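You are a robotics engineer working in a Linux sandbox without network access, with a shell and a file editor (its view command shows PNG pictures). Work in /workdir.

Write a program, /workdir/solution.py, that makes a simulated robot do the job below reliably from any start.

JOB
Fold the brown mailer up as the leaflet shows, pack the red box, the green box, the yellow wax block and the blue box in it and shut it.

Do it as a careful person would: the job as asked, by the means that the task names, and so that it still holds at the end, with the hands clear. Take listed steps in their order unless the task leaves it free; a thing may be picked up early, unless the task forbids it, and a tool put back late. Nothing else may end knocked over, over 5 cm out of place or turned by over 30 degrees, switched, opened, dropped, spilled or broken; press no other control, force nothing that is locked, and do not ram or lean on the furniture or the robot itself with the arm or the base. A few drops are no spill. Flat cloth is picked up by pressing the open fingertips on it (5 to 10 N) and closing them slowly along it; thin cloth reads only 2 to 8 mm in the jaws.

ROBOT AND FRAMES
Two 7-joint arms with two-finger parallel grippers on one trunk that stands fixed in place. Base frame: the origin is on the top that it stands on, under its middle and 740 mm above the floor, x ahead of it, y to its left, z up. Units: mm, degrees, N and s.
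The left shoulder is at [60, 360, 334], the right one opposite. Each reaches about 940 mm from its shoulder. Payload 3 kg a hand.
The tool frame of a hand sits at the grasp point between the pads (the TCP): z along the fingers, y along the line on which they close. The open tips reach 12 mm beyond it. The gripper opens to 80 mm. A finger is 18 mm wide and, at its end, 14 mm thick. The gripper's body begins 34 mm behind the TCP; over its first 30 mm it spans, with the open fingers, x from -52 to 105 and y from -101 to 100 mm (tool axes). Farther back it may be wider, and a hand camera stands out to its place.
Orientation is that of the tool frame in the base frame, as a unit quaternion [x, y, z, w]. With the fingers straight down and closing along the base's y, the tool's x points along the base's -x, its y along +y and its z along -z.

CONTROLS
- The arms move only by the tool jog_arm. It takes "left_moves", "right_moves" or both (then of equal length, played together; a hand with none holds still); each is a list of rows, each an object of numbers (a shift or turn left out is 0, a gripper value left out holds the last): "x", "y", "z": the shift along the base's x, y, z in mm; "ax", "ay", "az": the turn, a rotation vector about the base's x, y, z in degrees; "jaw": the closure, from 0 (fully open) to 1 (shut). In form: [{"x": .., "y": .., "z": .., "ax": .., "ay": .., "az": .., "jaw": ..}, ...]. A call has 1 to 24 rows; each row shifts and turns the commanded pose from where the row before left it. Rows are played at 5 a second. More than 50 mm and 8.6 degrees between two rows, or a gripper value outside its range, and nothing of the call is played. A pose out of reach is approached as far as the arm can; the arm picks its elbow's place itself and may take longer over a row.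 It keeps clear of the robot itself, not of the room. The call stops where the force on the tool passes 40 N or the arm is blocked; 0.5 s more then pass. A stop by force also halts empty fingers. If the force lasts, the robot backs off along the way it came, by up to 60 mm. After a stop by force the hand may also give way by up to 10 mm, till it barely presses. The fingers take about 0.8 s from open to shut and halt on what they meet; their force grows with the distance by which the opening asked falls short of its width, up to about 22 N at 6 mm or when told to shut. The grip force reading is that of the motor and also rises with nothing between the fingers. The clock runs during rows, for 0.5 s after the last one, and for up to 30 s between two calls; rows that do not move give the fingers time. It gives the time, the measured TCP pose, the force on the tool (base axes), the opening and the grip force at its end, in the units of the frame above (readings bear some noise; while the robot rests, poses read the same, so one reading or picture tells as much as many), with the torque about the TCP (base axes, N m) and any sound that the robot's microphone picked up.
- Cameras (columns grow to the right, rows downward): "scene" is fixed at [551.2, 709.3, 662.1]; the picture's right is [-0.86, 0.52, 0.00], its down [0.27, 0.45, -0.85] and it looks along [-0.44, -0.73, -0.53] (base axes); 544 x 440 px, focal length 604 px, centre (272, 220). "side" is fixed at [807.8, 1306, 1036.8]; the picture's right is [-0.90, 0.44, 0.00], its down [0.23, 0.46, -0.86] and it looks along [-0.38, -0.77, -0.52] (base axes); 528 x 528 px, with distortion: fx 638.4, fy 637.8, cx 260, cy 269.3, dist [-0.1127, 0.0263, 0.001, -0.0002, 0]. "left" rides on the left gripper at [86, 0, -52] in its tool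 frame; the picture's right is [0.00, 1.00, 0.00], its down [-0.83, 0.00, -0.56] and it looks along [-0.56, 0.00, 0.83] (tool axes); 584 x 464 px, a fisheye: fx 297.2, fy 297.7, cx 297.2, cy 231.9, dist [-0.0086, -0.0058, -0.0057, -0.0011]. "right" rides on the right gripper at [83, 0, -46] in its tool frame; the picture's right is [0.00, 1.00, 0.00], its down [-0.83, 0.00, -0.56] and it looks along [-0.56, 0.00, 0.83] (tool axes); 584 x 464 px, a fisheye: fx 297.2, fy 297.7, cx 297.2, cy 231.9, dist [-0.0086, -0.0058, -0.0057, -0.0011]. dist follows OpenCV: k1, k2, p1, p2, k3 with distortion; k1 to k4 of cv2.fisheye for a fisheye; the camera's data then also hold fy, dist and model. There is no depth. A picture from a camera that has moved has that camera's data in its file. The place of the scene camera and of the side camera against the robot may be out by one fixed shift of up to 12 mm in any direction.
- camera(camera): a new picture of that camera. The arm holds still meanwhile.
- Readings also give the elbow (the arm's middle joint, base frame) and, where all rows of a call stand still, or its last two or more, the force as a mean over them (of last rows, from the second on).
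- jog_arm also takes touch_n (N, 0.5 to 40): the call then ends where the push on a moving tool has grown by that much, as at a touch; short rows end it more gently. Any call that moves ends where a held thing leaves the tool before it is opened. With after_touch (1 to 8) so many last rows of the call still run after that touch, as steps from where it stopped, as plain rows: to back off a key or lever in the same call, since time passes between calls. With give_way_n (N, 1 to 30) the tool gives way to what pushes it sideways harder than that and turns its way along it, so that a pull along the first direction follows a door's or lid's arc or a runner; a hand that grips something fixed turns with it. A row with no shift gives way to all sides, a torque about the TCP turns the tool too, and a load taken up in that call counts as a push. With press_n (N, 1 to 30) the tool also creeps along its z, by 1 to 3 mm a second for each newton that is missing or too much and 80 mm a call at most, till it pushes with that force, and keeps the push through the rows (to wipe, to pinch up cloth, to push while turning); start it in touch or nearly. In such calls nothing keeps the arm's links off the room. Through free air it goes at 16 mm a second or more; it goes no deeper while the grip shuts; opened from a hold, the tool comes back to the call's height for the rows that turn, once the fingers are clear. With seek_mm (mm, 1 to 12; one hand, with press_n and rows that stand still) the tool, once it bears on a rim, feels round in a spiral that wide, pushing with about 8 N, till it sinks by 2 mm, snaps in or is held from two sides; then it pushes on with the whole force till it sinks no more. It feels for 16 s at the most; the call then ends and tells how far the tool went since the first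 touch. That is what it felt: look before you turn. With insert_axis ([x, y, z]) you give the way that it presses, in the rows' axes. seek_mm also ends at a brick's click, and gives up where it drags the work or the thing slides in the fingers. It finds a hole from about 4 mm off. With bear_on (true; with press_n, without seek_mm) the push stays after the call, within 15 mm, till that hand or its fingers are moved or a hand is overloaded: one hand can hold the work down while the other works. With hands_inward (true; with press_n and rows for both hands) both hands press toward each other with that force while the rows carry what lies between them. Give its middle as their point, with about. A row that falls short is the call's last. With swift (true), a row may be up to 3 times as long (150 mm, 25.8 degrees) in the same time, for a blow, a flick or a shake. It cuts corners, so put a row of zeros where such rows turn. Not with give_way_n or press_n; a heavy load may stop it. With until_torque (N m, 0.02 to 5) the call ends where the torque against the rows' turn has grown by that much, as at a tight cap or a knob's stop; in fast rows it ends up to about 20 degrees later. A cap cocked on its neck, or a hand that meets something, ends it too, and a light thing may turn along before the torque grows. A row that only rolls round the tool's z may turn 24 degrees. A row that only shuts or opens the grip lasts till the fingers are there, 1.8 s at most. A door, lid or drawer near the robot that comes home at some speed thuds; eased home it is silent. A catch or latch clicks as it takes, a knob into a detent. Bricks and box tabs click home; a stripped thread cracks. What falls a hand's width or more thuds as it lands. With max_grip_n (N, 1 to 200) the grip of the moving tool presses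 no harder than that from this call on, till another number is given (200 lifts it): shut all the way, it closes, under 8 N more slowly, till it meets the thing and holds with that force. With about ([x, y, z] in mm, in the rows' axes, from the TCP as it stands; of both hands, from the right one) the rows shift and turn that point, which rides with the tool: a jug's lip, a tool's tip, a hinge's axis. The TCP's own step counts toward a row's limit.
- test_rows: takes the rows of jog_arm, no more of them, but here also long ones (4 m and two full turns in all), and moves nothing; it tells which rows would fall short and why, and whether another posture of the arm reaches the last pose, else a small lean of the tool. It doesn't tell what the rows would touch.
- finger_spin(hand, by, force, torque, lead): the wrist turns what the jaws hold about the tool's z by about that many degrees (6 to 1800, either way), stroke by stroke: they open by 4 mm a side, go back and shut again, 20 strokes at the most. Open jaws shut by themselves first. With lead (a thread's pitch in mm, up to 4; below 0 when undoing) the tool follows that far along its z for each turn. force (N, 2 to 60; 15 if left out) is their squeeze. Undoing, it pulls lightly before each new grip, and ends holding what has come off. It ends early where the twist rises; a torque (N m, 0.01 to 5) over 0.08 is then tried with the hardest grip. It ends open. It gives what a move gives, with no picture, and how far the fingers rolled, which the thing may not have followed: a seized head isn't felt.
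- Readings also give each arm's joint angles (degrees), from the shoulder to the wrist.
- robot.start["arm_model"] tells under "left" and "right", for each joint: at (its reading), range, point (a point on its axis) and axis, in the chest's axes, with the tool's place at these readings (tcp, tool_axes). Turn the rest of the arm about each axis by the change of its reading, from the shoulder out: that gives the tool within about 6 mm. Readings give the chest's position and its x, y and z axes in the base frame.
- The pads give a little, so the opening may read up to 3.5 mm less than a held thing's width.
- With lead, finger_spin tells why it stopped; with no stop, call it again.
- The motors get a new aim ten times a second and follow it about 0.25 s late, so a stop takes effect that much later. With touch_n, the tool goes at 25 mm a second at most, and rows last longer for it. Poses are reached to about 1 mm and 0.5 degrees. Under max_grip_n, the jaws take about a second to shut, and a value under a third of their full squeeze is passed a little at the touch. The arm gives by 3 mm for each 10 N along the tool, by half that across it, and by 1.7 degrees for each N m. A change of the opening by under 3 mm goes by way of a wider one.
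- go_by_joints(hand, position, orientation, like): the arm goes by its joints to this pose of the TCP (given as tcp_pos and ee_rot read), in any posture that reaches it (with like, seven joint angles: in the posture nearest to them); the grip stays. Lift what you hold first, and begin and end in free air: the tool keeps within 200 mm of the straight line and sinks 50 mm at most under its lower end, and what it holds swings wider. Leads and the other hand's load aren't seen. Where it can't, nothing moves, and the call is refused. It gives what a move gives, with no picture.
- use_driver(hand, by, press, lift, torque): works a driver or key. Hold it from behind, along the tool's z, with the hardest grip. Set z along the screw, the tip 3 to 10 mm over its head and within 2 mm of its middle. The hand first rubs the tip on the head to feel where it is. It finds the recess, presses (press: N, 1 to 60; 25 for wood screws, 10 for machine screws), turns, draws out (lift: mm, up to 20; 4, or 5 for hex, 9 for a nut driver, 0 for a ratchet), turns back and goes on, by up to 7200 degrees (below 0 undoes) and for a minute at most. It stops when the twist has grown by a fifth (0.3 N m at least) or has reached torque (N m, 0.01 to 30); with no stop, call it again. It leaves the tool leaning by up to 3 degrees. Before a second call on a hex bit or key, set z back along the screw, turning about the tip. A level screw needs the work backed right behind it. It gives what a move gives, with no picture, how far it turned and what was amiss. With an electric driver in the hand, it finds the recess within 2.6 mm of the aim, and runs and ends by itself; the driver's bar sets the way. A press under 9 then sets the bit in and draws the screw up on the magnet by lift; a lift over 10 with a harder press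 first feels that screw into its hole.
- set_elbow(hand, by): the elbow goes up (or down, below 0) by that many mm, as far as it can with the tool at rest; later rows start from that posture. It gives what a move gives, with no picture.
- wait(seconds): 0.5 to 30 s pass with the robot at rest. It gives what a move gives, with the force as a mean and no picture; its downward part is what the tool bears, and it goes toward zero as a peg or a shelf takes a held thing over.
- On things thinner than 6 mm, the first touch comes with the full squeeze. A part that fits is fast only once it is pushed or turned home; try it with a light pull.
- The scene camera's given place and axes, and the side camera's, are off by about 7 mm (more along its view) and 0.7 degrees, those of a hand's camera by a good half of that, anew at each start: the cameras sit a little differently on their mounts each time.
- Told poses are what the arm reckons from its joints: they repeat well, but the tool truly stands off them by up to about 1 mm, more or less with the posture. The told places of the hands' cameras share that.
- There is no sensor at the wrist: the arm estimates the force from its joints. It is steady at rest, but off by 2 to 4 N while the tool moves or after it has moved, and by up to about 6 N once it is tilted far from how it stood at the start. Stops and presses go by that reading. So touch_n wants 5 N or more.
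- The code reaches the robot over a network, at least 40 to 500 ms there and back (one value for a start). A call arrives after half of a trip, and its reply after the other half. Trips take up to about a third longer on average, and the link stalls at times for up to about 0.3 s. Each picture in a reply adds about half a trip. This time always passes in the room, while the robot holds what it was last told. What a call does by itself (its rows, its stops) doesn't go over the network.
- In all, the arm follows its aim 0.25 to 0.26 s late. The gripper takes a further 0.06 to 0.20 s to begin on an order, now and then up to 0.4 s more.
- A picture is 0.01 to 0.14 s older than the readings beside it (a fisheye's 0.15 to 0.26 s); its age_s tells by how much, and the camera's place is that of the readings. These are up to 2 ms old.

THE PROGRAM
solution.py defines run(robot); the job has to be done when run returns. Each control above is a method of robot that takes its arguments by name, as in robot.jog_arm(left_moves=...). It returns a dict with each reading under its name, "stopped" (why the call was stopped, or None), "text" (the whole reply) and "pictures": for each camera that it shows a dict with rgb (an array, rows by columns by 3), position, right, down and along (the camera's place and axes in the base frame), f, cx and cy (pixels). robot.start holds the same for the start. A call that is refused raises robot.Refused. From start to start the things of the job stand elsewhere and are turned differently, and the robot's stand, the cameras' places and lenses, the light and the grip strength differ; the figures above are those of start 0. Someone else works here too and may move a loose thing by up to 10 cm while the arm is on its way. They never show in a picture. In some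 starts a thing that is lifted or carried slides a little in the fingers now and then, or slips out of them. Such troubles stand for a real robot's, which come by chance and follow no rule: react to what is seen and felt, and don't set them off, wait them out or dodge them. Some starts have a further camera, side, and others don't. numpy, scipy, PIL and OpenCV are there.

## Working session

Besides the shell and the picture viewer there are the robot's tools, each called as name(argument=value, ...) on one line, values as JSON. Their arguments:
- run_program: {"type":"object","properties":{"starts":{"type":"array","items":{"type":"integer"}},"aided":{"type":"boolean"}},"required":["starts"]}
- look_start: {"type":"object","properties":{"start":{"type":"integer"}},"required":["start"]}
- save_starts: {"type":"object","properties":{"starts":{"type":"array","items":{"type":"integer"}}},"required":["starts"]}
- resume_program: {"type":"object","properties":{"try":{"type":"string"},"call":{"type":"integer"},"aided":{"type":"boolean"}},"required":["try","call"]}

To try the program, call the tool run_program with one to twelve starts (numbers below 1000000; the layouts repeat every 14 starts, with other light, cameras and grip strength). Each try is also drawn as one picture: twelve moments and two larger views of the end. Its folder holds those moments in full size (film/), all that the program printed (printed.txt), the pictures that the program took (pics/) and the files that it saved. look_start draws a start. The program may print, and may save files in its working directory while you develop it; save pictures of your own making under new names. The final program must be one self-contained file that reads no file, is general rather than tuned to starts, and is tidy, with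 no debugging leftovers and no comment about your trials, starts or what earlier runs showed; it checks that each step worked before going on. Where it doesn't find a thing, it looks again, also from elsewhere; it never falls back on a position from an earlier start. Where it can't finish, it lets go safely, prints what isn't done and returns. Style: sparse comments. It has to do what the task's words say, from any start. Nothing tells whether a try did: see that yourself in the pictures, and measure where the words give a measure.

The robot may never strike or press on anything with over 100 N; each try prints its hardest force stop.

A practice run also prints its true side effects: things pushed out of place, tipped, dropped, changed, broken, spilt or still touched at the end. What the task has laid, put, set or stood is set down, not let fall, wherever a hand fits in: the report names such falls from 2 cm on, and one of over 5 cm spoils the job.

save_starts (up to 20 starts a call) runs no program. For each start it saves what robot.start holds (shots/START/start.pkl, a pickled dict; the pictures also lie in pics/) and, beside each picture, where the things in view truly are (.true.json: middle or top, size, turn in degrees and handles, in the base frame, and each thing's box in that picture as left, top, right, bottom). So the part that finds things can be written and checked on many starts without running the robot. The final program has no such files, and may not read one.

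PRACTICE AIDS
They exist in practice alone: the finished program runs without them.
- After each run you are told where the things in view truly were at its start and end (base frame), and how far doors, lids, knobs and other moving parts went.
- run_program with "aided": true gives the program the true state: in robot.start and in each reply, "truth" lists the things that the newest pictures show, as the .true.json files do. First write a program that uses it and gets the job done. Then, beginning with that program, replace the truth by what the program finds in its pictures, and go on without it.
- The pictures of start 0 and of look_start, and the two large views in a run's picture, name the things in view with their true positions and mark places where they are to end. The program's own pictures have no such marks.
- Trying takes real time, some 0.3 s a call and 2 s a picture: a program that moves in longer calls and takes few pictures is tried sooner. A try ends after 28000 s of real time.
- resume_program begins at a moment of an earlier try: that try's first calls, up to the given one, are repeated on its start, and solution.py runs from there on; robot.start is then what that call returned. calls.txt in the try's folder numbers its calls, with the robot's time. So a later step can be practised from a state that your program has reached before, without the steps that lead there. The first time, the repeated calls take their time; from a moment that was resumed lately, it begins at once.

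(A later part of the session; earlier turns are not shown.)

```bash
cd /workdir && ls -lt | head -30 && wc -l core.py model.py sight.py strokes.py job.py solution.py && cmp final.py solution.py && cat job.py
```

```text
total 660
drwxr-xr-x 143 agent agent  4096 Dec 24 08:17 runs
-rw-r--r--   1 agent agent 95867 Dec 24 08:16 solution.py
-rw-r--r--   1 agent agent 95867 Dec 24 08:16 final.py
-rw-r--r--   1 agent agent 31632 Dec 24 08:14 job.py
-rw-r--r--   1 agent agent   475 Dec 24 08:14 t2.txt
-rw-r--r--   1 agent agent  1027 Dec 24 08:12 t2.py
-rw-r--r--   1 agent agent 16825 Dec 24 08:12 strokes.py
drwxr-xr-x   2 agent agent  4096 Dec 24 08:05 __pycache__
-rw-r--r--   1 agent agent   823 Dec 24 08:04 t.py
-rw-r--r--   1 agent agent 21740 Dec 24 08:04 sight.py
-rw-r--r--   1 agent agent  1402 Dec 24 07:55 s_b.py
-rw-r--r--   1 agent agent   710 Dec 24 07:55 b724.pkl
-rw-r--r--   1 agent agent   710 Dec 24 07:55 b710.pkl
-rw-r--r--   1 agent agent   710 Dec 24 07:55 b697.pkl
-rw-r--r--   1 agent agent   710 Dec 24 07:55 b684.pkl
-rw-r--r--   1 agent agent   710 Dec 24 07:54 b676.pkl
-rw-r--r--   1 agent agent   374 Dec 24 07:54 M211.pkl
-rw-r--r--   1 agent agent  1076 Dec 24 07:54 off.py
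-rw-r--r--   1 agent agent   438 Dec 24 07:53 pp.py
-rw-r--r--   1 agent agent   421 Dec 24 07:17 ends.py
-rw-r--r--   1 agent agent  7248 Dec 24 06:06 mock.py
-rw-r--r--   1 agent agent   659 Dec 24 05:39 box41.pkl
-rw-r--r--   1 agent agent  1415 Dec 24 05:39 s_r.py
-rw-r--r--   1 agent agent   183 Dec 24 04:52 s_dev.py
-rw-r--r--   1 agent agent  8568 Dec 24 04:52 dev.py
-rw-r--r--   1 agent agent  1493 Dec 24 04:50 lg.py
-rw-r--r--   1 agent agent  1550 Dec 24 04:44 cal.py
-rw-r--r--   1 agent agent 20089 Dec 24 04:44 core.py
   471 core.py
   117 model.py
   394 sight.py
   333 strokes.py
   648 job.py
  1960 solution.py
  3923 total
from strokes import *


# ---------------------------------------------------------------- the job

class Job:
    def __init__(self, robot):
        self.arms, self.box, self.packing_place, self.goods = Arms(robot), None, None, {}
        self.mounts, self.grips, self.doubts, self.latched = list(np.zeros((2, len(MOUNT_ERRORS)))), {}, [], set()

    # ---- looking

    def views(self, *arms):
        self.arms.wait(0.5)
        parts = self.arms.balls(NEAR), self.arms.balls(FAR), (TRUNK_BALLS[:, :3], TRUNK_BALLS[:, 3])
        balls = [np.concatenate(part) for part in zip(*parts)]
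        return [View(self.arms.picture(arm), self.mounts[arm], balls) for arm in arms or (NEAR, FAR)]

    def look(self, bends=()):
        """Checks the mailer's place and bends, of which the given ones are new."""
        self.box, views, doubts = self.box.bent(dict(bends)), self.views(), [name for name in bends if name in self.doubts]
        box = recognise(self.box, views, doubts) or recognise(self.box, views, doubts, 126, 45, unmoved=0.48)
        if box is None:
            raise Failed("the mailer isn't seen where it should be")
        self.box = box

    def overview(self, x):
        for arm in (NEAR, FAR):
            self.go(arm, [(vec(x, 190 if arm == FAR else -190, 400), hand(0), 80)])
        return self.views()

    def survey(self):
        """Finds the mailer and what bounds the work, and sets the hand cameras true on the flat blank."""
        self.arms.together([[(vec(*p[:2], 410), R, g), (vec(420, y, 410), R, g)]
                            for (p, R, g), y in zip(self.arms.aim, (-220, 220))], speed=200)
        for x in (340, 280):
            views = self.overview(x)
            found = [box for y in (-160, 160) if (box := recognise(Mailer(130, y, 90), views, (), 133, 180, least=0.45))]
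            if found:
                break
        else:
            raise Failed("the mailer isn't found")
        self.box = max(found, key=lambda box: score(box, views, 2))
        if self.box.place[1] > 0:
            self.arms.mirror()
            self.box, views = self.box.put((0, 0, 180) + self.box.place * (1, -1, -1)), self.views()
        facing_leaflet = survey_leaflet(views)
        for arm, headings in ((NEAR, (0, 60, 180)), (FAR, (0, 90, 180))):
            self.stand_by(1 - arm)
            for a in headings:
                self.go(arm, *([(vec(*p) + 50 * heading(a), hand(a), 80)]
                               for p in ((170, -130, 220), (200, -90, 240), (230, -60, 260), (260, -60, 320))))
                views += self.views(arm)
        self.box = refine(self.box, views, (), (12, 10, 8, 6, 5, 4, 3, 3, 2, 2, 1.5, 1, 1), self.mounts)
        if support(self.box, views)[1] < 0.68:
            self.mounts = list(np.zeros_like(self.mounts))
            raise Failed("the pictures of the mailer don't agree")
        self.box.place[2] = wrap(self.box.place[2])
        if not facing_leaflet:
            survey_edge(views[2:])
        self.note_goods(views[:2])
        survey_board(views[FAR], self.goods)

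    def note_goods(self, views, names=GOODS):
        for name in names:
            self.goods[name] = max((find_good(view, name) for view in views), key=lambda option: option[0])[1]

    def find_mailer(self):
        """Looks for the mailer afresh, from above and from both sides."""
        for x in (340, 280, 400):
            views = self.overview(x)
            for arm in (NEAR, FAR):
                self.stand_by(arm)
            box = recognise(self.box, views + self.views(), self.doubts, 126, 45)
            if box:
                self.box = box
                return
        raise Failed("the mailer isn't found")

    # ---- moving about

    def go(self, arm, *paths, sweeping=False):
        self.arms.things = cKDTree(self.box.cloud()) if self.box else None
        return self.arms.approach(arm, *paths, sweeping=sweeping)

    def approach(self, arm, *paths, sweeping=False):
        """Brings the hand to the start of one of the mailer's paths, and looks again unless that is held."""
        path = paths[self.go(arm, *map(self.box.path, paths), sweeping=sweeping)]
        if not (self.grips or self.arms.pressing):
            self.confirm()
        return self.box.path(path)

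    def confirm(self):
        was = self.box.place
        self.look()
        if np.linalg.norm((self.box.place - was) * (1, 1, 2)) > 15:
            raise Failed("the mailer has moved")

    def stand_by(self, arm):
        pose = (vec(370, 300, 290), hand(60, 15, 60), 60) if arm == FAR else (vec(370, -520, 300), hand(-65, 15, -65), 60)
        if np.linalg.norm(self.arms.aim[arm][0] - pose[0]) > 5:
            self.go(arm, [pose])

    def descend(self, arm, pose, slow):
        self.arms.move(arm, [raised(pose, slow + 6), raised(pose, slow)], speed=150)
        self.arms.move(arm, [pose], speed=7, jolts=2)

    def hold(self, path, force):
        self.stand_by(NEAR)
        self.descend(FAR, self.approach(FAR, path)[1], 5)
        self.arms.press(FAR, force)

    def lift(self, arm, by=120):
        self.arms.move(arm, [raised(self.arms.aim[arm], by)], speed=150, undo=False)
        if self.arms.pressing.pop(arm, None):
            self.arms.aim[arm] = (*self.arms.pose(arm), self.arms.aim[arm][2])

    def release(self, arm, by):
        self.arms.shift(arm, 0 * UP, max(60, self.arms.aim[arm][2]), max_grip_n=200)
        self.grips.pop(arm, None)
        self.lift(arm, by)

    def withdraw(self):
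        """Opens both hands and takes them up, the higher one first."""
        for arm in sorted((NEAR, FAR), key=lambda arm: -self.arms.aim[arm][0][2]):
            try:
                self.release(arm, np.clip(340 - self.arms.aim[arm][0][2], 0, 110))
            except Failed as why:
                print(f"While withdrawing, {why}.")

    # ---- moving the mailer

    def drag(self, goal):
        """One stroke that slides the flat mailer under the fingertips, which slip as they go."""
        shift, yaw = (goal - self.box.place) * (1, 1, 0), self.box.place[2]
        shift = unit(shift) * min(130, np.linalg.norm(shift) * 1.3) @ turn(2, yaw)
        chord = self.box.chord()
        if 3 < chord < 50:
            spots = [(u, 40, hand(-90, 10, 90)) for u in (0, -12, -24, 12)]
        elif chord > 3 and sin(yaw) < 0:
            spots = [(-8, v, hand(-90, 7, -90)) for v in (-45, -10, 25)]
        else:
            along = (-45, -95) if chord > 3 else (115, 60) if sin(yaw) < 0 else (0, -35, -95)
            spots = [(0, v, hand(a - yaw, 10, 40 - yaw)) for v in along for a in (40, 220)]
        self.stand_by(NEAR)
        strokes = [moved(pressing(*spot), -UP) for spot in spots]
        path = self.approach(FAR, *(stroke + moved(stroke[::-1], shift) for stroke in strokes), sweeping=True)
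        self.descend(FAR, path[1], 6)
        self.arms.move(FAR, path[2:3], speed=16, jolts=8, undo=False)
        self.lift(FAR, 100)
        self.box = self.box.put(self.box.place + 0.7 * turn(2, yaw) @ shift)
        self.look()

    def pinch(self, arm, grips, places):
        """Pinches the front wall or the tuck flap, which sets it upright; returns the places that it can be led to."""
        panel = grips[0][0]

        def taking(grip):
            p, R, _ = pinching(*grip)
            edge = self.box.local(self.box.point(panel, p[0], -112 if panel == "front" else 300))
            return self.box.path([(edge + 60 * UP, R, 60), (edge, R, 60), (p, R, 30), (p, R, 0), (p, R, 0)])

        options = [(grip, places[:int(len(places) * share) + 1]) for share in (1, 0.6, 0.3) for grip in grips]
        paths = [taking(grip) + leading(grip, part) for grip, part in options]
        grip, part = options[self.go(arm, *(path + [raised(path[-1], 90 if panel == "front" else 50)] for path in paths), sweeping=True)]
        self.confirm()
        self.arms.move(arm, taking(grip))
        if not 0.3 < self.arms.gap(arm) < 8:
            raise Failed("the mailer wasn't gripped")
        self.grips[arm], self.box = grip, self.box.bent(PINCHED[panel])
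        return part

    def unpinch(self, arm):
        """Lets go of the front wall, which is rocked off a pad that it clings to."""
        p, R, _ = self.arms.aim[arm]
        for _ in range(3):
            self.arms.move(arm, [(p, R, 60)])
            self.look()
            if abs(self.box.local(p)[1] + HALF_V + CARD) < 20:
                break
            self.arms.move(arm, [(p, R @ turn(0, a), 26) for a in (0, 25, -25, 0)])
        self.release(arm, 90)

    def steer(self, goal, handle, holder=None, grip=None):
        """Leads the mailer toward the goal by the handle, and lets go unless that is the holder's wanted grip."""
        free = {panel: self.box.angles[panel] for panel in PINCHED[handle]}
        places = self.box.bent(PINCHED[handle]).way(goal, pinching(handle, 0, 0)[0])
        if not self.grips:
            short = grip and abs(goal[2] - self.box.place[2]) < 45
            if short and np.abs(goal - self.box.place).max() > 8:
                short = any(room > 3 for room, _ in postures(holder, from_above(leading(grip, [self.box.place] + places), 70)))
            arm, grips = (holder, [grip]) if short else (FAR, [(handle, u, a) for u in (-40, 40) for a in (0, 180)])
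            self.stand_by(1 - arm)
            places = self.pinch(arm, grips, places)
        (arm, held), = self.grips.items()
        self.stand_by(1 - arm)
        self.arms.move(arm, leading(held, places), speed=70, spin=35 if handle == "front" else 20, jolts=2)
        self.box = self.box.put(places[-1])
        if (arm, held) == (holder, grip):
            self.look()
        elif handle == "front":
            self.unpinch(arm)
        else:
            self.release(arm, 50)
            self.look(free)

    def bring(self, wish, station, holder=None, grip=None, near=20):
        """Slides the mailer to a good place near the wish; the holder, if any, is left with that grip on it."""
        upright = self.box.angles["front"] > 50
        if not upright and self.box.angles["back"] > 58 and abs(wish[2] - self.box.place[2]) > 25:
            self.swing_round(station.best(vec(*wish), 12)[0])
        wish = vec(*wish[:2], wish[2] if upright else self.box.place[2])
        if np.abs(wish - self.box.place).max() < near and station.room(self.box.place) > 10:
            goal, room = self.box.place, 10
        else:
            goal, room = station.best(wish, 30 if upright else 0)
        for _ in range(9):
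            off = np.abs(goal - self.box.place)
            there = (off < (4, 4, 2)).all() or off.max() < near and station.room(self.box.place) > min(6, room / 2, room - 2)
            if there and self.grips == ({holder: grip} if grip else {}):
                return
            if upright:
                self.steer(goal, "front", holder, grip)
            else:
                self.drag(goal)
        raise Failed("the mailer doesn't slide into place")

    def swing_round(self, goal):
        """Turns the mailer by its tuck flap, which is too springy to place it exactly."""
        for slack in (4, 4, 4, 6, 8, 12):
            if abs(goal[2] - self.box.place[2]) > slack:
                self.steer(goal, "tuck")

    def present(self, side, wish, paths, scenes=(), borne=()):
        """Has one arm hold the front wall while the other can follow the paths on that side; returns that one."""
        worker, grip = FAR if side > 0 else NEAR, ("front", -70 * side, 90 + 90 * side)
        holding = 1 - worker, from_above([pinching(*grip)], 70)
        station = Station(self.box, [[holding, (worker, path)] for path in paths] + list(scenes), [PINCHED["front"]], borne)
        self.bring(wish, station, 1 - worker, grip, 60)
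        return worker

    # ---- folding

    def expect(self, panel, least, most=180):
        if not least <= self.box.angles[panel] <= most:
            name = panel if isinstance(panel, str) else panel[0]
            raise Failed(f"the {name} panel is bent by {self.box.angles[panel]:.0f} degrees")

    def crease(self, arm, path, seconds, flat=True):
        """Feels for the bench and a flap's edge, lifts the flap by that edge and lets it spring back."""
        above, beside, *path = self.box.path(path)
        out = unit((beside[0] - path[0][0]) * (1, 1, 0))
        self.arms.move(arm, [above])
        self.descend(arm, beside, 2)
        if flat:
            self.arms.move(arm, [raised(beside, -5)], speed=5, jolts=2)
            path = moved(path, UP * (self.arms.pose(arm)[0][2] + 0.4 - path[0][0][2]))
            self.arms.move(arm, moved(path[:1], 8 * out))
        if self.arms.move(arm, moved(path[:1], 8 * out) + moved(path[:1], -8 * out), speed=7, jolts=2, touch_n=5):
            raise Failed("an edge of the mailer wasn't felt")
        path = moved(path, out * ((self.arms.pose(arm)[0] - path[0][0]) @ out))
        self.arms.move(arm, path[:2], speed=8, jolts=2)
        self.arms.move(arm, path[2:], speed=25, jolts=3)
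        self.arms.wait(seconds)
        self.arms.move(arm, moved(path[-1:], 8 * out + 12 * UP) + moved(path[-1:], 40 * out + 15 * UP))

    def front_wall(self):
        overhangs = Bench.edge < 340
        hold = pressing(80, 10, hand(-90, 12, 90))
        lift = [] if overhangs else edge_lift(flap_path(FRONT - (16, 0, 0), -90, 62.5, FRONT_LIFT, 70), -90)
< truncated lines 309-374 >
...essing(-8, -50, hand(-90, 7, -90))
        up, push, leave = back_paths(self.box, overhangs)
        station = Station(self.box, [[(FAR, hold), (NEAR, up + push + leave)]], [{}, {"back": 45}, {"back": 135, "lid": -30}],
                          overhanging=[(u, 270, 0) for u in (-60, 10) if overhangs])
        self.bring((225, -130, 222) if overhangs else (190, -155, -90), station, near=12)
        self.hold(hold, 18)
        self.arms.move(NEAR, self.approach(NEAR, up + push + leave, sweeping=True)[:len(up)], speed=70, jolts=3)
        self.arms.wait(5)
        self.arms.move(NEAR, self.box.path(push), speed=45, jolts=0)
        self.arms.wait(15)
        if not overhangs:
            self.arms.move(NEAR, self.box.path(leave[:-1]))
            self.straighten_lid()
        self.arms.move(NEAR, self.box.path(leave if overhangs else leave[-1:]))
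        self.lift(FAR)
        was, bends = self.box.place, {"back": 75, "lid": -4, "tuck": -8 * overhangs}
        self.box = self.box.bent(bends)
        self.go(FAR, *(self.box.path([raised(pinching("front", u, a), 90)]) for u, a in ((40, 0), (-40, 180), (-40, 0), (40, 180))))
        self.look(bends)
        self.expect("back", 72 if np.abs(self.box.place - was).max() > 5 else 67)

    def ears(self, side):
        paths = {(end + " ear", side): ear_path(end, side, wall) for end, wall in (("front", HELD), ("back", self.box.angles["back"]))}
        arm = self.present(side, (280, -180, 94) if side > 0 else (250, -60, 108), paths.values())
        for ear, path in paths.items():
            if self.box.angles[ear] < 70:
                path = self.approach(arm, path)
                self.arms.move(arm, path[:-4], speed=45, jolts=2)
                self.arms.wait(5)
                self.arms.move(arm, path[-4:])
                self.look({ear: 83})
                self.expect(ear, 70)

    def side_wall(self, side):
        path = side_lift(side)
        arm = self.present(side, (280, -180, 94) if side > 0 else (260, -105, 112), [path])
        self.approach(arm, path)
        heel = vec(-side * (HALF_U if self.box.angles["outer", -side] > 10 else 236), 0, 0)
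        (p, R, g), tilt = pinching(*self.grips[1 - arm]), turn(1, -side * np.degrees(12 / (236 + abs(heel[0]))))
        level = self.arms.aim[1 - arm]
        self.arms.move(1 - arm, self.box.path([(heel + tilt @ (p - heel), tilt @ R, g)]))
        try:
            self.crease(arm, path, 6, flat=False)
        finally:
            self.arms.move(1 - arm, [level], speed=15)
        self.look({("outer", side): 48, ("rim", side): 6})
        self.expect(("outer", side), 36)

    def first_roll(self):
        roll, hook = whole_roll(self.box, -1), hook_path(self.box)
        self.present(-1, (260, -105, 112), [roll], [[(FAR, hook[:4]), (NEAR, roll)]], [(-HALF_U, 0, 0)])
        rest = self.roll_up(NEAR, -1)
        self.unpinch(FAR)
        hook = self.approach(FAR, hook)
        self.arms.move(FAR, hook[:4], speed=60)
        self.look({"back": 85})
        self.roll_in(NEAR, -1, rest)
        self.arms.move(FAR, hook[4:])

    def second_roll(self):
        station = Station(self.box, [[(NEAR, backstop()), (FAR, whole_roll(self.box, 1))]], borne=[(HALF_U, 0, 0)])
        self.bring((280, -90, 100), station, near=60)
        self.stand_by(FAR)
        self.arms.move(NEAR, self.approach(NEAR, backstop()))
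        rest = self.roll_up(FAR, 1)
        self.arms.shift(NEAR, -15 * heading(self.box.place[2]))
        self.look()
        self.roll_in(FAR, 1, rest)
        self.lift(NEAR)

    def roll_up(self, arm, side):
        """Sets the side wall upright and starts to curl it; returns the rows that are left."""
        up, rest = roll_rows(self.box, side)
        self.arms.move(arm, self.approach(arm, whole_roll(self.box, side))[:len(up) + 1], speed=50, jolts=2)
        bends = zip(("front ear", "back ear", "outer", "rim", "inner"), (90, 90, *up[-1]))
        self.box = self.box.bent({(panel, side): bend for panel, bend in bends})
        return rest

    def roll_in(self, arm, side, rows):
        """Rolls the inner wall down, rocks both walls in a pinch and presses on their top, till the tabs click."""
        def leaning(lean, forward):
            return self.box.path(sided([(UP, turn(0, forward) @ hand(-90, lean, 0), 0)], side))[0][1]

        self.arms.heard = ""
        self.arms.move(arm, self.box.path(roll_path(side, rows)), speed=25)
        self.arms.shift(arm, 0 * UP, 0)
        p = self.arms.aim[arm][0]
        for lean in ROCKING:
            if "click" not in self.arms.heard:
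                self.arms.move(arm, [(p, leaning(lean, rows[-1][5]), 0)], spin=12)
        self.release(arm, 70)
        if "click" not in self.arms.heard:
            self.arms.move(arm, from_above([(p + 20 * heading(self.box.place[2] + 90) + 42 * UP, leaning(0, 20), 0)], 25))
            for force in (12, 20, 28):
                if "click" not in self.arms.heard and self.arms.aim[arm][0][2] > p[2] + 30:
                    self.arms.press(arm, force)
            self.lift(arm, 60)
        if "click" in self.arms.heard:
            self.latched.add(side)

    def roll(self, side):
        if side not in self.latched:
            (self.second_roll if self.latched else self.first_roll)()
        self.look({("outer", side): 90, ("rim", side): 80, ("inner", side): 100})
        if side not in self.latched:
            raise Failed("the tabs didn't click")

    # ---- packing

    def turn_round(self, slack=8):
        box = self.box.bent({"lid": -3, "tuck": 0, ("wing", 1): 0, ("wing", -1): 0})
        scenes = [[(NEAR, packing(-43) + packing(47))]]
        scenes += [[(NEAR, stroke(box, 1)), (FAR, stroke(box, -1))] for stroke in (wing_twist, wing_squeeze)]
        station = Station(box, scenes + [[(FAR, rear_stop())]], borne=[(0, 60, 0)], off_shoulder=349)
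        cramped = self.box.angles["lid"] < 12 and station.room(self.box.place) < -5
        if cramped or self.packing_place is None or np.abs(self.box.place - self.packing_place).max() > slack:
            self.bring((238, -45, -86), station)
            self.packing_place = self.box.place
            self.stand_by(FAR)

    def hover(self, name):
        """Brings the open hand over the good and returns its path down, or None if that lies in the mailer."""
        grasps = [(camera, lean) for lean in (0, -10, 10, -20) for camera in (180, 0)]
        for vantage in ((170, 160), (170, 160), (220, 40), (200, -140), (120, 200), (260, 200), (260, 40), (170, 160)):
            block = self.goods.pop(name, None)
            if block is None:
                self.go(NEAR, *([(vec(*vantage, 300), hand(a), 80)] for a in (0, -45, 45)))
            else:
                grasps.append(grasps.pop(self.go(NEAR, *(picking(block, *grasp) for grasp in grasps))))
            self.note_goods(self.views(NEAR), [name])
            now = self.goods[name]
            if now and self.inside(now):
                return None
            if block and now:
                now.yaw = block.yaw + wrap(now.yaw - block.yaw, 180)
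                if np.linalg.norm(now.middle - block.middle) < 22 and abs(now.yaw - block.yaw) < 12:
                    return picking(now, *grasps[-1])
        raise Failed(f"the {name} isn't found")

    def inside(self, block):
        u, v, z = self.box.local(block.middle)
        return abs(u) < 85 and abs(v) < 55 and z < 50

    def pack(self, name):
        self.turn_round()
        self.go(FAR, [(vec(70, 735, 190), hand(270), 80)])
        pick = self.hover(name)
        if pick is None:
            return
        (p, R, _), width, (first, last) = pick[1], self.goods[name].size[1], SLOTS[name]
        lift = [(p + depth * R[:, 2], R, 0) for depth in (32, -61)]
        self.arms.move(NEAR, pick + moved(pick[1:], lift[0][0] - p), speed=120)
        try:
            self.arms.move(NEAR, lift[:1], max_grip_n=15)
            self.arms.move(NEAR, lift[1:])
            self.check_held(name)
            path = self.approach(NEAR, packing(first))
            self.check_held(name)
            self.arms.move(NEAR, path, speed=70)
        except Failed:
            if abs(self.arms.gap(NEAR) - width) < 6:
                self.put_back(lift[1])
            raise
        self.arms.shift(NEAR, -14 * UP, speed=7, touch_n=6)
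        self.arms.shift(NEAR, 2 * UP)
        self.arms.shift(NEAR, (last - first) * heading(self.box.place[2]), speed=25)
        self.arms.shift(NEAR, 0 * UP, width + 5, max_grip_n=200)
        self.lift(NEAR, 110)
        self.note_goods(self.views(NEAR), [name])
        if not (self.goods[name] and self.inside(self.goods[name])):
            raise Failed(f"the {name} isn't seen in the mailer")

    def put_back(self, above):
        try:
            self.go(NEAR, [above])
        finally:
            self.arms.shift(NEAR, -self.arms.aim[NEAR][0][2] * UP, speed=15, touch_n=6)

    def check_held(self, name):
        if abs(self.arms.gap(NEAR) - self.goods[name].size[1]) > 6:
            raise Failed(f"the {name} isn't in the hand")

    # ---- shutting

    def bend_wings(self):
        """Each hand twists its wing in turn, while the other one steadies the lid."""
        self.stand_by(FAR)
        self.turn_round()
        paths = [self.approach(arm, wing_twist(self.box, side)) for arm, side in ((NEAR, 1), (FAR, -1))]
        self.arms.together([path[:4] for path in paths], speed=60)
        for arm, path in enumerate(paths):
            self.arms.move(arm, path[4:-5])
            self.arms.wait(5)
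            self.arms.move(arm, path[-5:-2])
        self.arms.together([path[-2:] for path in paths], speed=80)
        if self.wings(53) < 45:
            raise Failed("the wings don't stay bent")

    def wings(self, likely):
        """Looks at the wings and returns the lesser bend."""
        self.look({("wing", 1): likely, ("wing", -1): likely})
        return min(self.box.angles["wing", side] for side in (1, -1))

    def bend_tuck(self):
        self.stand_by(FAR)
        self.turn_round(15)
        if self.box.angles["tuck"] < 18:
            path = self.approach(NEAR, *(tuck_twist(self.box, camera) for camera in (0, 180)))
            self.arms.move(NEAR, path[:4], speed=60)
            self.arms.move(NEAR, path[4:8], speed=40, spin=25)
            self.arms.wait(3)
            self.arms.move(NEAR, path[8:], speed=80)
            self.look({"tuck": 27})
            self.expect("tuck", 18)
        path = self.approach(NEAR, *(tuck_push(self.box, camera) for camera in (0, 180)))
        self.arms.move(NEAR, path, speed=30)
        self.arms.wait(6)
        self.arms.move(NEAR, path[-2::-1], speed=60)
        self.look({"tuck": 60})
        self.expect("tuck", 50)

    def squeeze_wings(self):
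        for enough in (82, 81, 78):
            self.turn_round(30)
            paths = [self.approach(arm, wing_squeeze(self.box, side)) for arm, side in ((NEAR, 1), (FAR, -1))]
            self.arms.together(paths, speed=25)
            self.arms.wait(5)
            self.arms.together([path[-2::-1] for path in paths], speed=60)
            if self.wings(85) >= enough:
                return
        raise Failed("the wings don't stay bent in")

    def bend_lid(self):
        if self.box.angles["lid"] < 12:
            self.squeeze_wings()
        self.stand_by(FAR)
        path = self.approach(NEAR, *(lid_push(self.box, camera) for camera in (0, 180)), sweeping=True)
        self.arms.move(NEAR, path[:3], speed=40)
        self.arms.move(NEAR, path[3:4], speed=6, jolts=2)
        self.arms.move(NEAR, path[4:], speed=30, jolts=2)
        self.arms.wait(10)
        self.arms.move(NEAR, path[-2:-6:-1] + moved(path[-5:-4], vec(30, 0, 80)))
        self.look({"lid": 33, ("wing", 1): 84, ("wing", -1): 84})
        self.expect("lid", 17)

    def shut(self):
        self.turn_round(40)
        self.stand_by(NEAR)
        stop = self.approach(FAR, rear_stop())
        self.arms.move(FAR, stop, speed=50)
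        for u in (-25, -5, -45):
            paths = [closing_path(self.box, camera, u) for camera in (0, 180)]
            if any(room > -5 for path in paths for room, _ in postures(NEAR, self.box.path(path), self.arms.other(NEAR))):
                break
        try:
            path = self.approach(NEAR, *paths, sweeping=True)
            self.arms.move(NEAR, path[:5], speed=30, jolts=2)
            self.arms.move(NEAR, path[5:8], speed=30, jolts=2)
            self.arms.wait(2)
            self.arms.move(NEAR, path[8:], speed=30, jolts=2)
            self.arms.shift(NEAR, -14 * UP, speed=6, touch_n=15)
            self.arms.wait(10)
            self.lift(NEAR)
        finally:
            self.arms.move(FAR, stop[1::-1])
        self.look({"lid": 90, "tuck": 89, ("wing", 1): 89, ("wing", -1): 89})
        self.expect("lid", 84)

    # ---- the whole

    def steps(self):
        """Each step's name, its action, and the panels that it bends."""
        lid, wings = ["back", "lid"], [("wing", 1), ("wing", -1)]
        walls = [("raising the front wall", self.front_wall, ["front"]), ("raising the back wall", self.back_wall, lid)]
        steps = walls if self.box is None or sin(self.box.place[2]) > 0 else walls[::-1]
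        for s in (1, -1):
            steps += [("folding a pair of ears in", partial(self.ears, s), [("front ear", s), ("back ear", s)]),
                      ("raising a side wall", partial(self.side_wall, s), [("outer", s)])]
        steps += [("rolling a side wall in", partial(self.roll, s), [("outer", s), ("rim", s), ("inner", s)]) for s in (-1, 1)]
        steps += [("turning the mailer for packing", self.turn_round, [])]
        steps += [(f"packing the {name}", partial(self.pack, name), []) for name in GOODS]
        return steps + [("bending the wings", self.bend_wings, wings), ("bending the tuck flap", self.bend_tuck, ["tuck"]),
                        ("leading the wings in", self.bend_lid, ["lid"] + wings), ("shutting the lid", self.shut, ["lid", "tuck"])]

    def achieve(self, name, action, doubts):
        self.doubts = doubts
        for tries_left in (3, 2, 1, 0):
            try:
                return action()
            except Failed as why:
                if not tries_left:
                    raise
                print(f"While {name}, {why}; trying again.")
                self.withdraw()
                if action != self.survey:
                    self.find_mailer()

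    def work(self):
        steps = self.steps()
        try:
            self.achieve("surveying the bench", self.survey, [])
            steps = self.steps()
            while steps:
                self.achieve(*steps[0])
                del steps[0]
            print("The mailer is folded, packed and shut.")
        except (Failed, self.arms.robot.Refused) as why:
            print(f"Stopped: {why}. Not done: {', '.join(dict.fromkeys(step[0] for step in steps))}.")
        self.withdraw()


def run(robot):
    Job(robot).work()
```

```bash
cd /workdir && sed -n 305,378p job.py; ls -d runs/090*; for d in runs/090*; do echo $d; cat $d/printed.txt; ls $d/pics | tail -8; done
```

```text
        raise Failed("the lid didn't come up")

    def raise_lid(self):
        """Bends a sloping lid further, so that the mailer can go nearer to the leaflet."""
        hold = pressing(-8, -8, hand(-90, 2, -90))
        up, leave = lid_catch(self.box.chord()) + pokes([(88, 213, 60)]), pokes([(72, 215, 52), (66, 275, 40)])
        self.bring((125, -150, -90), Station(self.box, [[(FAR, hold), (NEAR, up + leave)]], [{}, {"back": 45}, {"back": 70}]), near=12)
        self.hold(hold, 18)
        self.arms.move(NEAR, self.approach(NEAR, up + leave, sweeping=True)[:len(up)], speed=60, jolts=3)
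        self.arms.wait(10)
        self.arms.move(NEAR, self.box.path(leave))
        self.lift(FAR)
        self.look({"back": 33, "lid": 8})
        if self.box.chord() < 30:
            raise Failed("the lid didn't stay up")

    def straighten_lid(self):
        """Bends a lid that has leant on the holder's wrist straight again, over the holder's hand."""
        path = self.box.path(rolled(pokes(STRAIGHTEN)))
        self.lift(FAR, 12)
        self.descend(FAR, self.box.path(pressing(-8, 31, hand(-90, 18, -90)))[1], 5)
        self.arms.press(FAR, 15)
        self.arms.move(NEAR, path, speed=70)
        self.arms.wait(2)
        self.arms.move(NEAR, path[::-1])

    def back_wall(self):
        overhangs = Bench.edge < 340
        for least, stage in () if overhangs else ((7, self.start_lid), (30, self.raise_lid)):
            if self.box.chord() < least:
                stage()
        hold = pressing(-15, -40, hand(-90, 12, -90)) if overhangs else pressing(-8, -50, hand(-90, 7, -90))
        up, push, leave = back_paths(self.box, overhangs)
        station = Station(self.box, [[(FAR, hold), (NEAR, up + push + leave)]], [{}, {"back": 45}, {"back": 135, "lid": -30}],
                          overhanging=[(u, 270, 0) for u in (-60, 10) if overhangs])
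        self.bring((225, -130, 222) if overhangs else (190, -155, -90), station, near=12)
        self.hold(hold, 18)
        self.arms.move(NEAR, self.approach(NEAR, up + push + leave, sweeping=True)[:len(up)], speed=70, jolts=3)
        self.arms.wait(5)
        self.arms.move(NEAR, self.box.path(push), speed=45, jolts=0)
        self.arms.wait(15)
        if not overhangs:
            self.arms.move(NEAR, self.box.path(leave[:-1]))
            self.straighten_lid()
        self.arms.move(NEAR, self.box.path(leave if overhangs else leave[-1:]))
        self.lift(FAR)
        was, bends = self.box.place, {"back": 75, "lid": -4, "tuck": -8 * overhangs}
        self.box = self.box.bent(bends)
        self.go(FAR, *(self.box.path([raised(pinching("front", u, a), 90)]) for u, a in ((40, 0), (-40, 180), (-40, 0), (40, 180))))
        self.look(bends)
        self.expect("back", 72 if np.abs(self.box.place - was).max() > 5 else 67)

    def ears(self, side):
        paths = {(end + " ear", side): ear_path(end, side, wall) for end, wall in (("front", HELD), ("back", self.box.angles["back"]))}
        arm = self.present(side, (280, -180, 94) if side > 0 else (250, -60, 108), paths.values())
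        for ear, path in paths.items():
            if self.box.angles[ear] < 70:
                path = self.approach(arm, path)
                self.arms.move(arm, path[:-4], speed=45, jolts=2)
                self.arms.wait(5)
                self.arms.move(arm, path[-4:])
                self.look({ear: 83})
                self.expect(ear, 70)

    def side_wall(self, side):
        path = side_lift(side)
        arm = self.present(side, (280, -180, 94) if side > 0 else (260, -105, 112), [path])
        self.approach(arm, path)
        heel = vec(-side * (HALF_U if self.box.angles["outer", -side] > 10 else 236), 0, 0)
        (p, R, g), tilt = pinching(*self.grips[1 - arm]), turn(1, -side * np.degrees(12 / (236 + abs(heel[0]))))
        level = self.arms.aim[1 - arm]
        self.arms.move(1 - arm, self.box.path([(heel + tilt @ (p - heel), tilt @ R, g)]))
        try:
            self.crease(arm, path, 6, flat=False)
runs/090_start212
runs/090_start214
runs/090_start222
runs/090_start225
runs/090_start212
While packing the red box, the red box isn't in the hand; trying again.
While packing the red box, the red box isn't in the hand; trying again.
While packing the green box, the green box isn't in the hand; trying again.
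While packing the green box, the right arm fell short; trying again.
The mailer is folded, packed and shut.
697_right.json
697_right.png
698_left.json
698_left.png
709_right.json
709_right.png
710_left.json
710_left.png
runs/090_start214
While leading the wings in, the left arm stopped in row 6 (left hand): the force on the tool passed its limit at 46 N (the readings are from after the stop); the commanded pose is now the measured one; trying again.
While leading the wings in, the left arm stopped in row 8 (left hand): the force on the tool passed its limit at 43 N (the readings are from after the stop); the commanded pose is now the measured one; trying again.
While leading the wings in, the right arm finds no free way; trying again.
Stopped: the right arm finds no free way. Not done: leading the wings in, shutting the lid.
810_left.json
810_left.png
811_right.json
811_right.png
818_left.json
818_left.png
819_right.json
819_right.png
runs/090_start222
While raising the front wall, the mailer wasn't gripped; trying again.
Stopped: the left arm finds no free way. Not done: raising the front wall, folding a pair of ears in, raising a side wall, rolling a side wall in, turning the mailer for packing, packing the red box, packing the green box, packing the yellow wax block, packing the blue box, bending the wings, bending the tuck flap, leading the wings in, shutting the lid.
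200_left.json
200_left.png
201_right.json
201_right.png
209_left.json
209_left.png
210_right.json
210_right.png
runs/090_start225
The mailer is folded, packed and shut.
685_left.json
685_left.png
686_right.json
686_right.png
697_left.json
697_left.png
698_right.json
698_right.png
```

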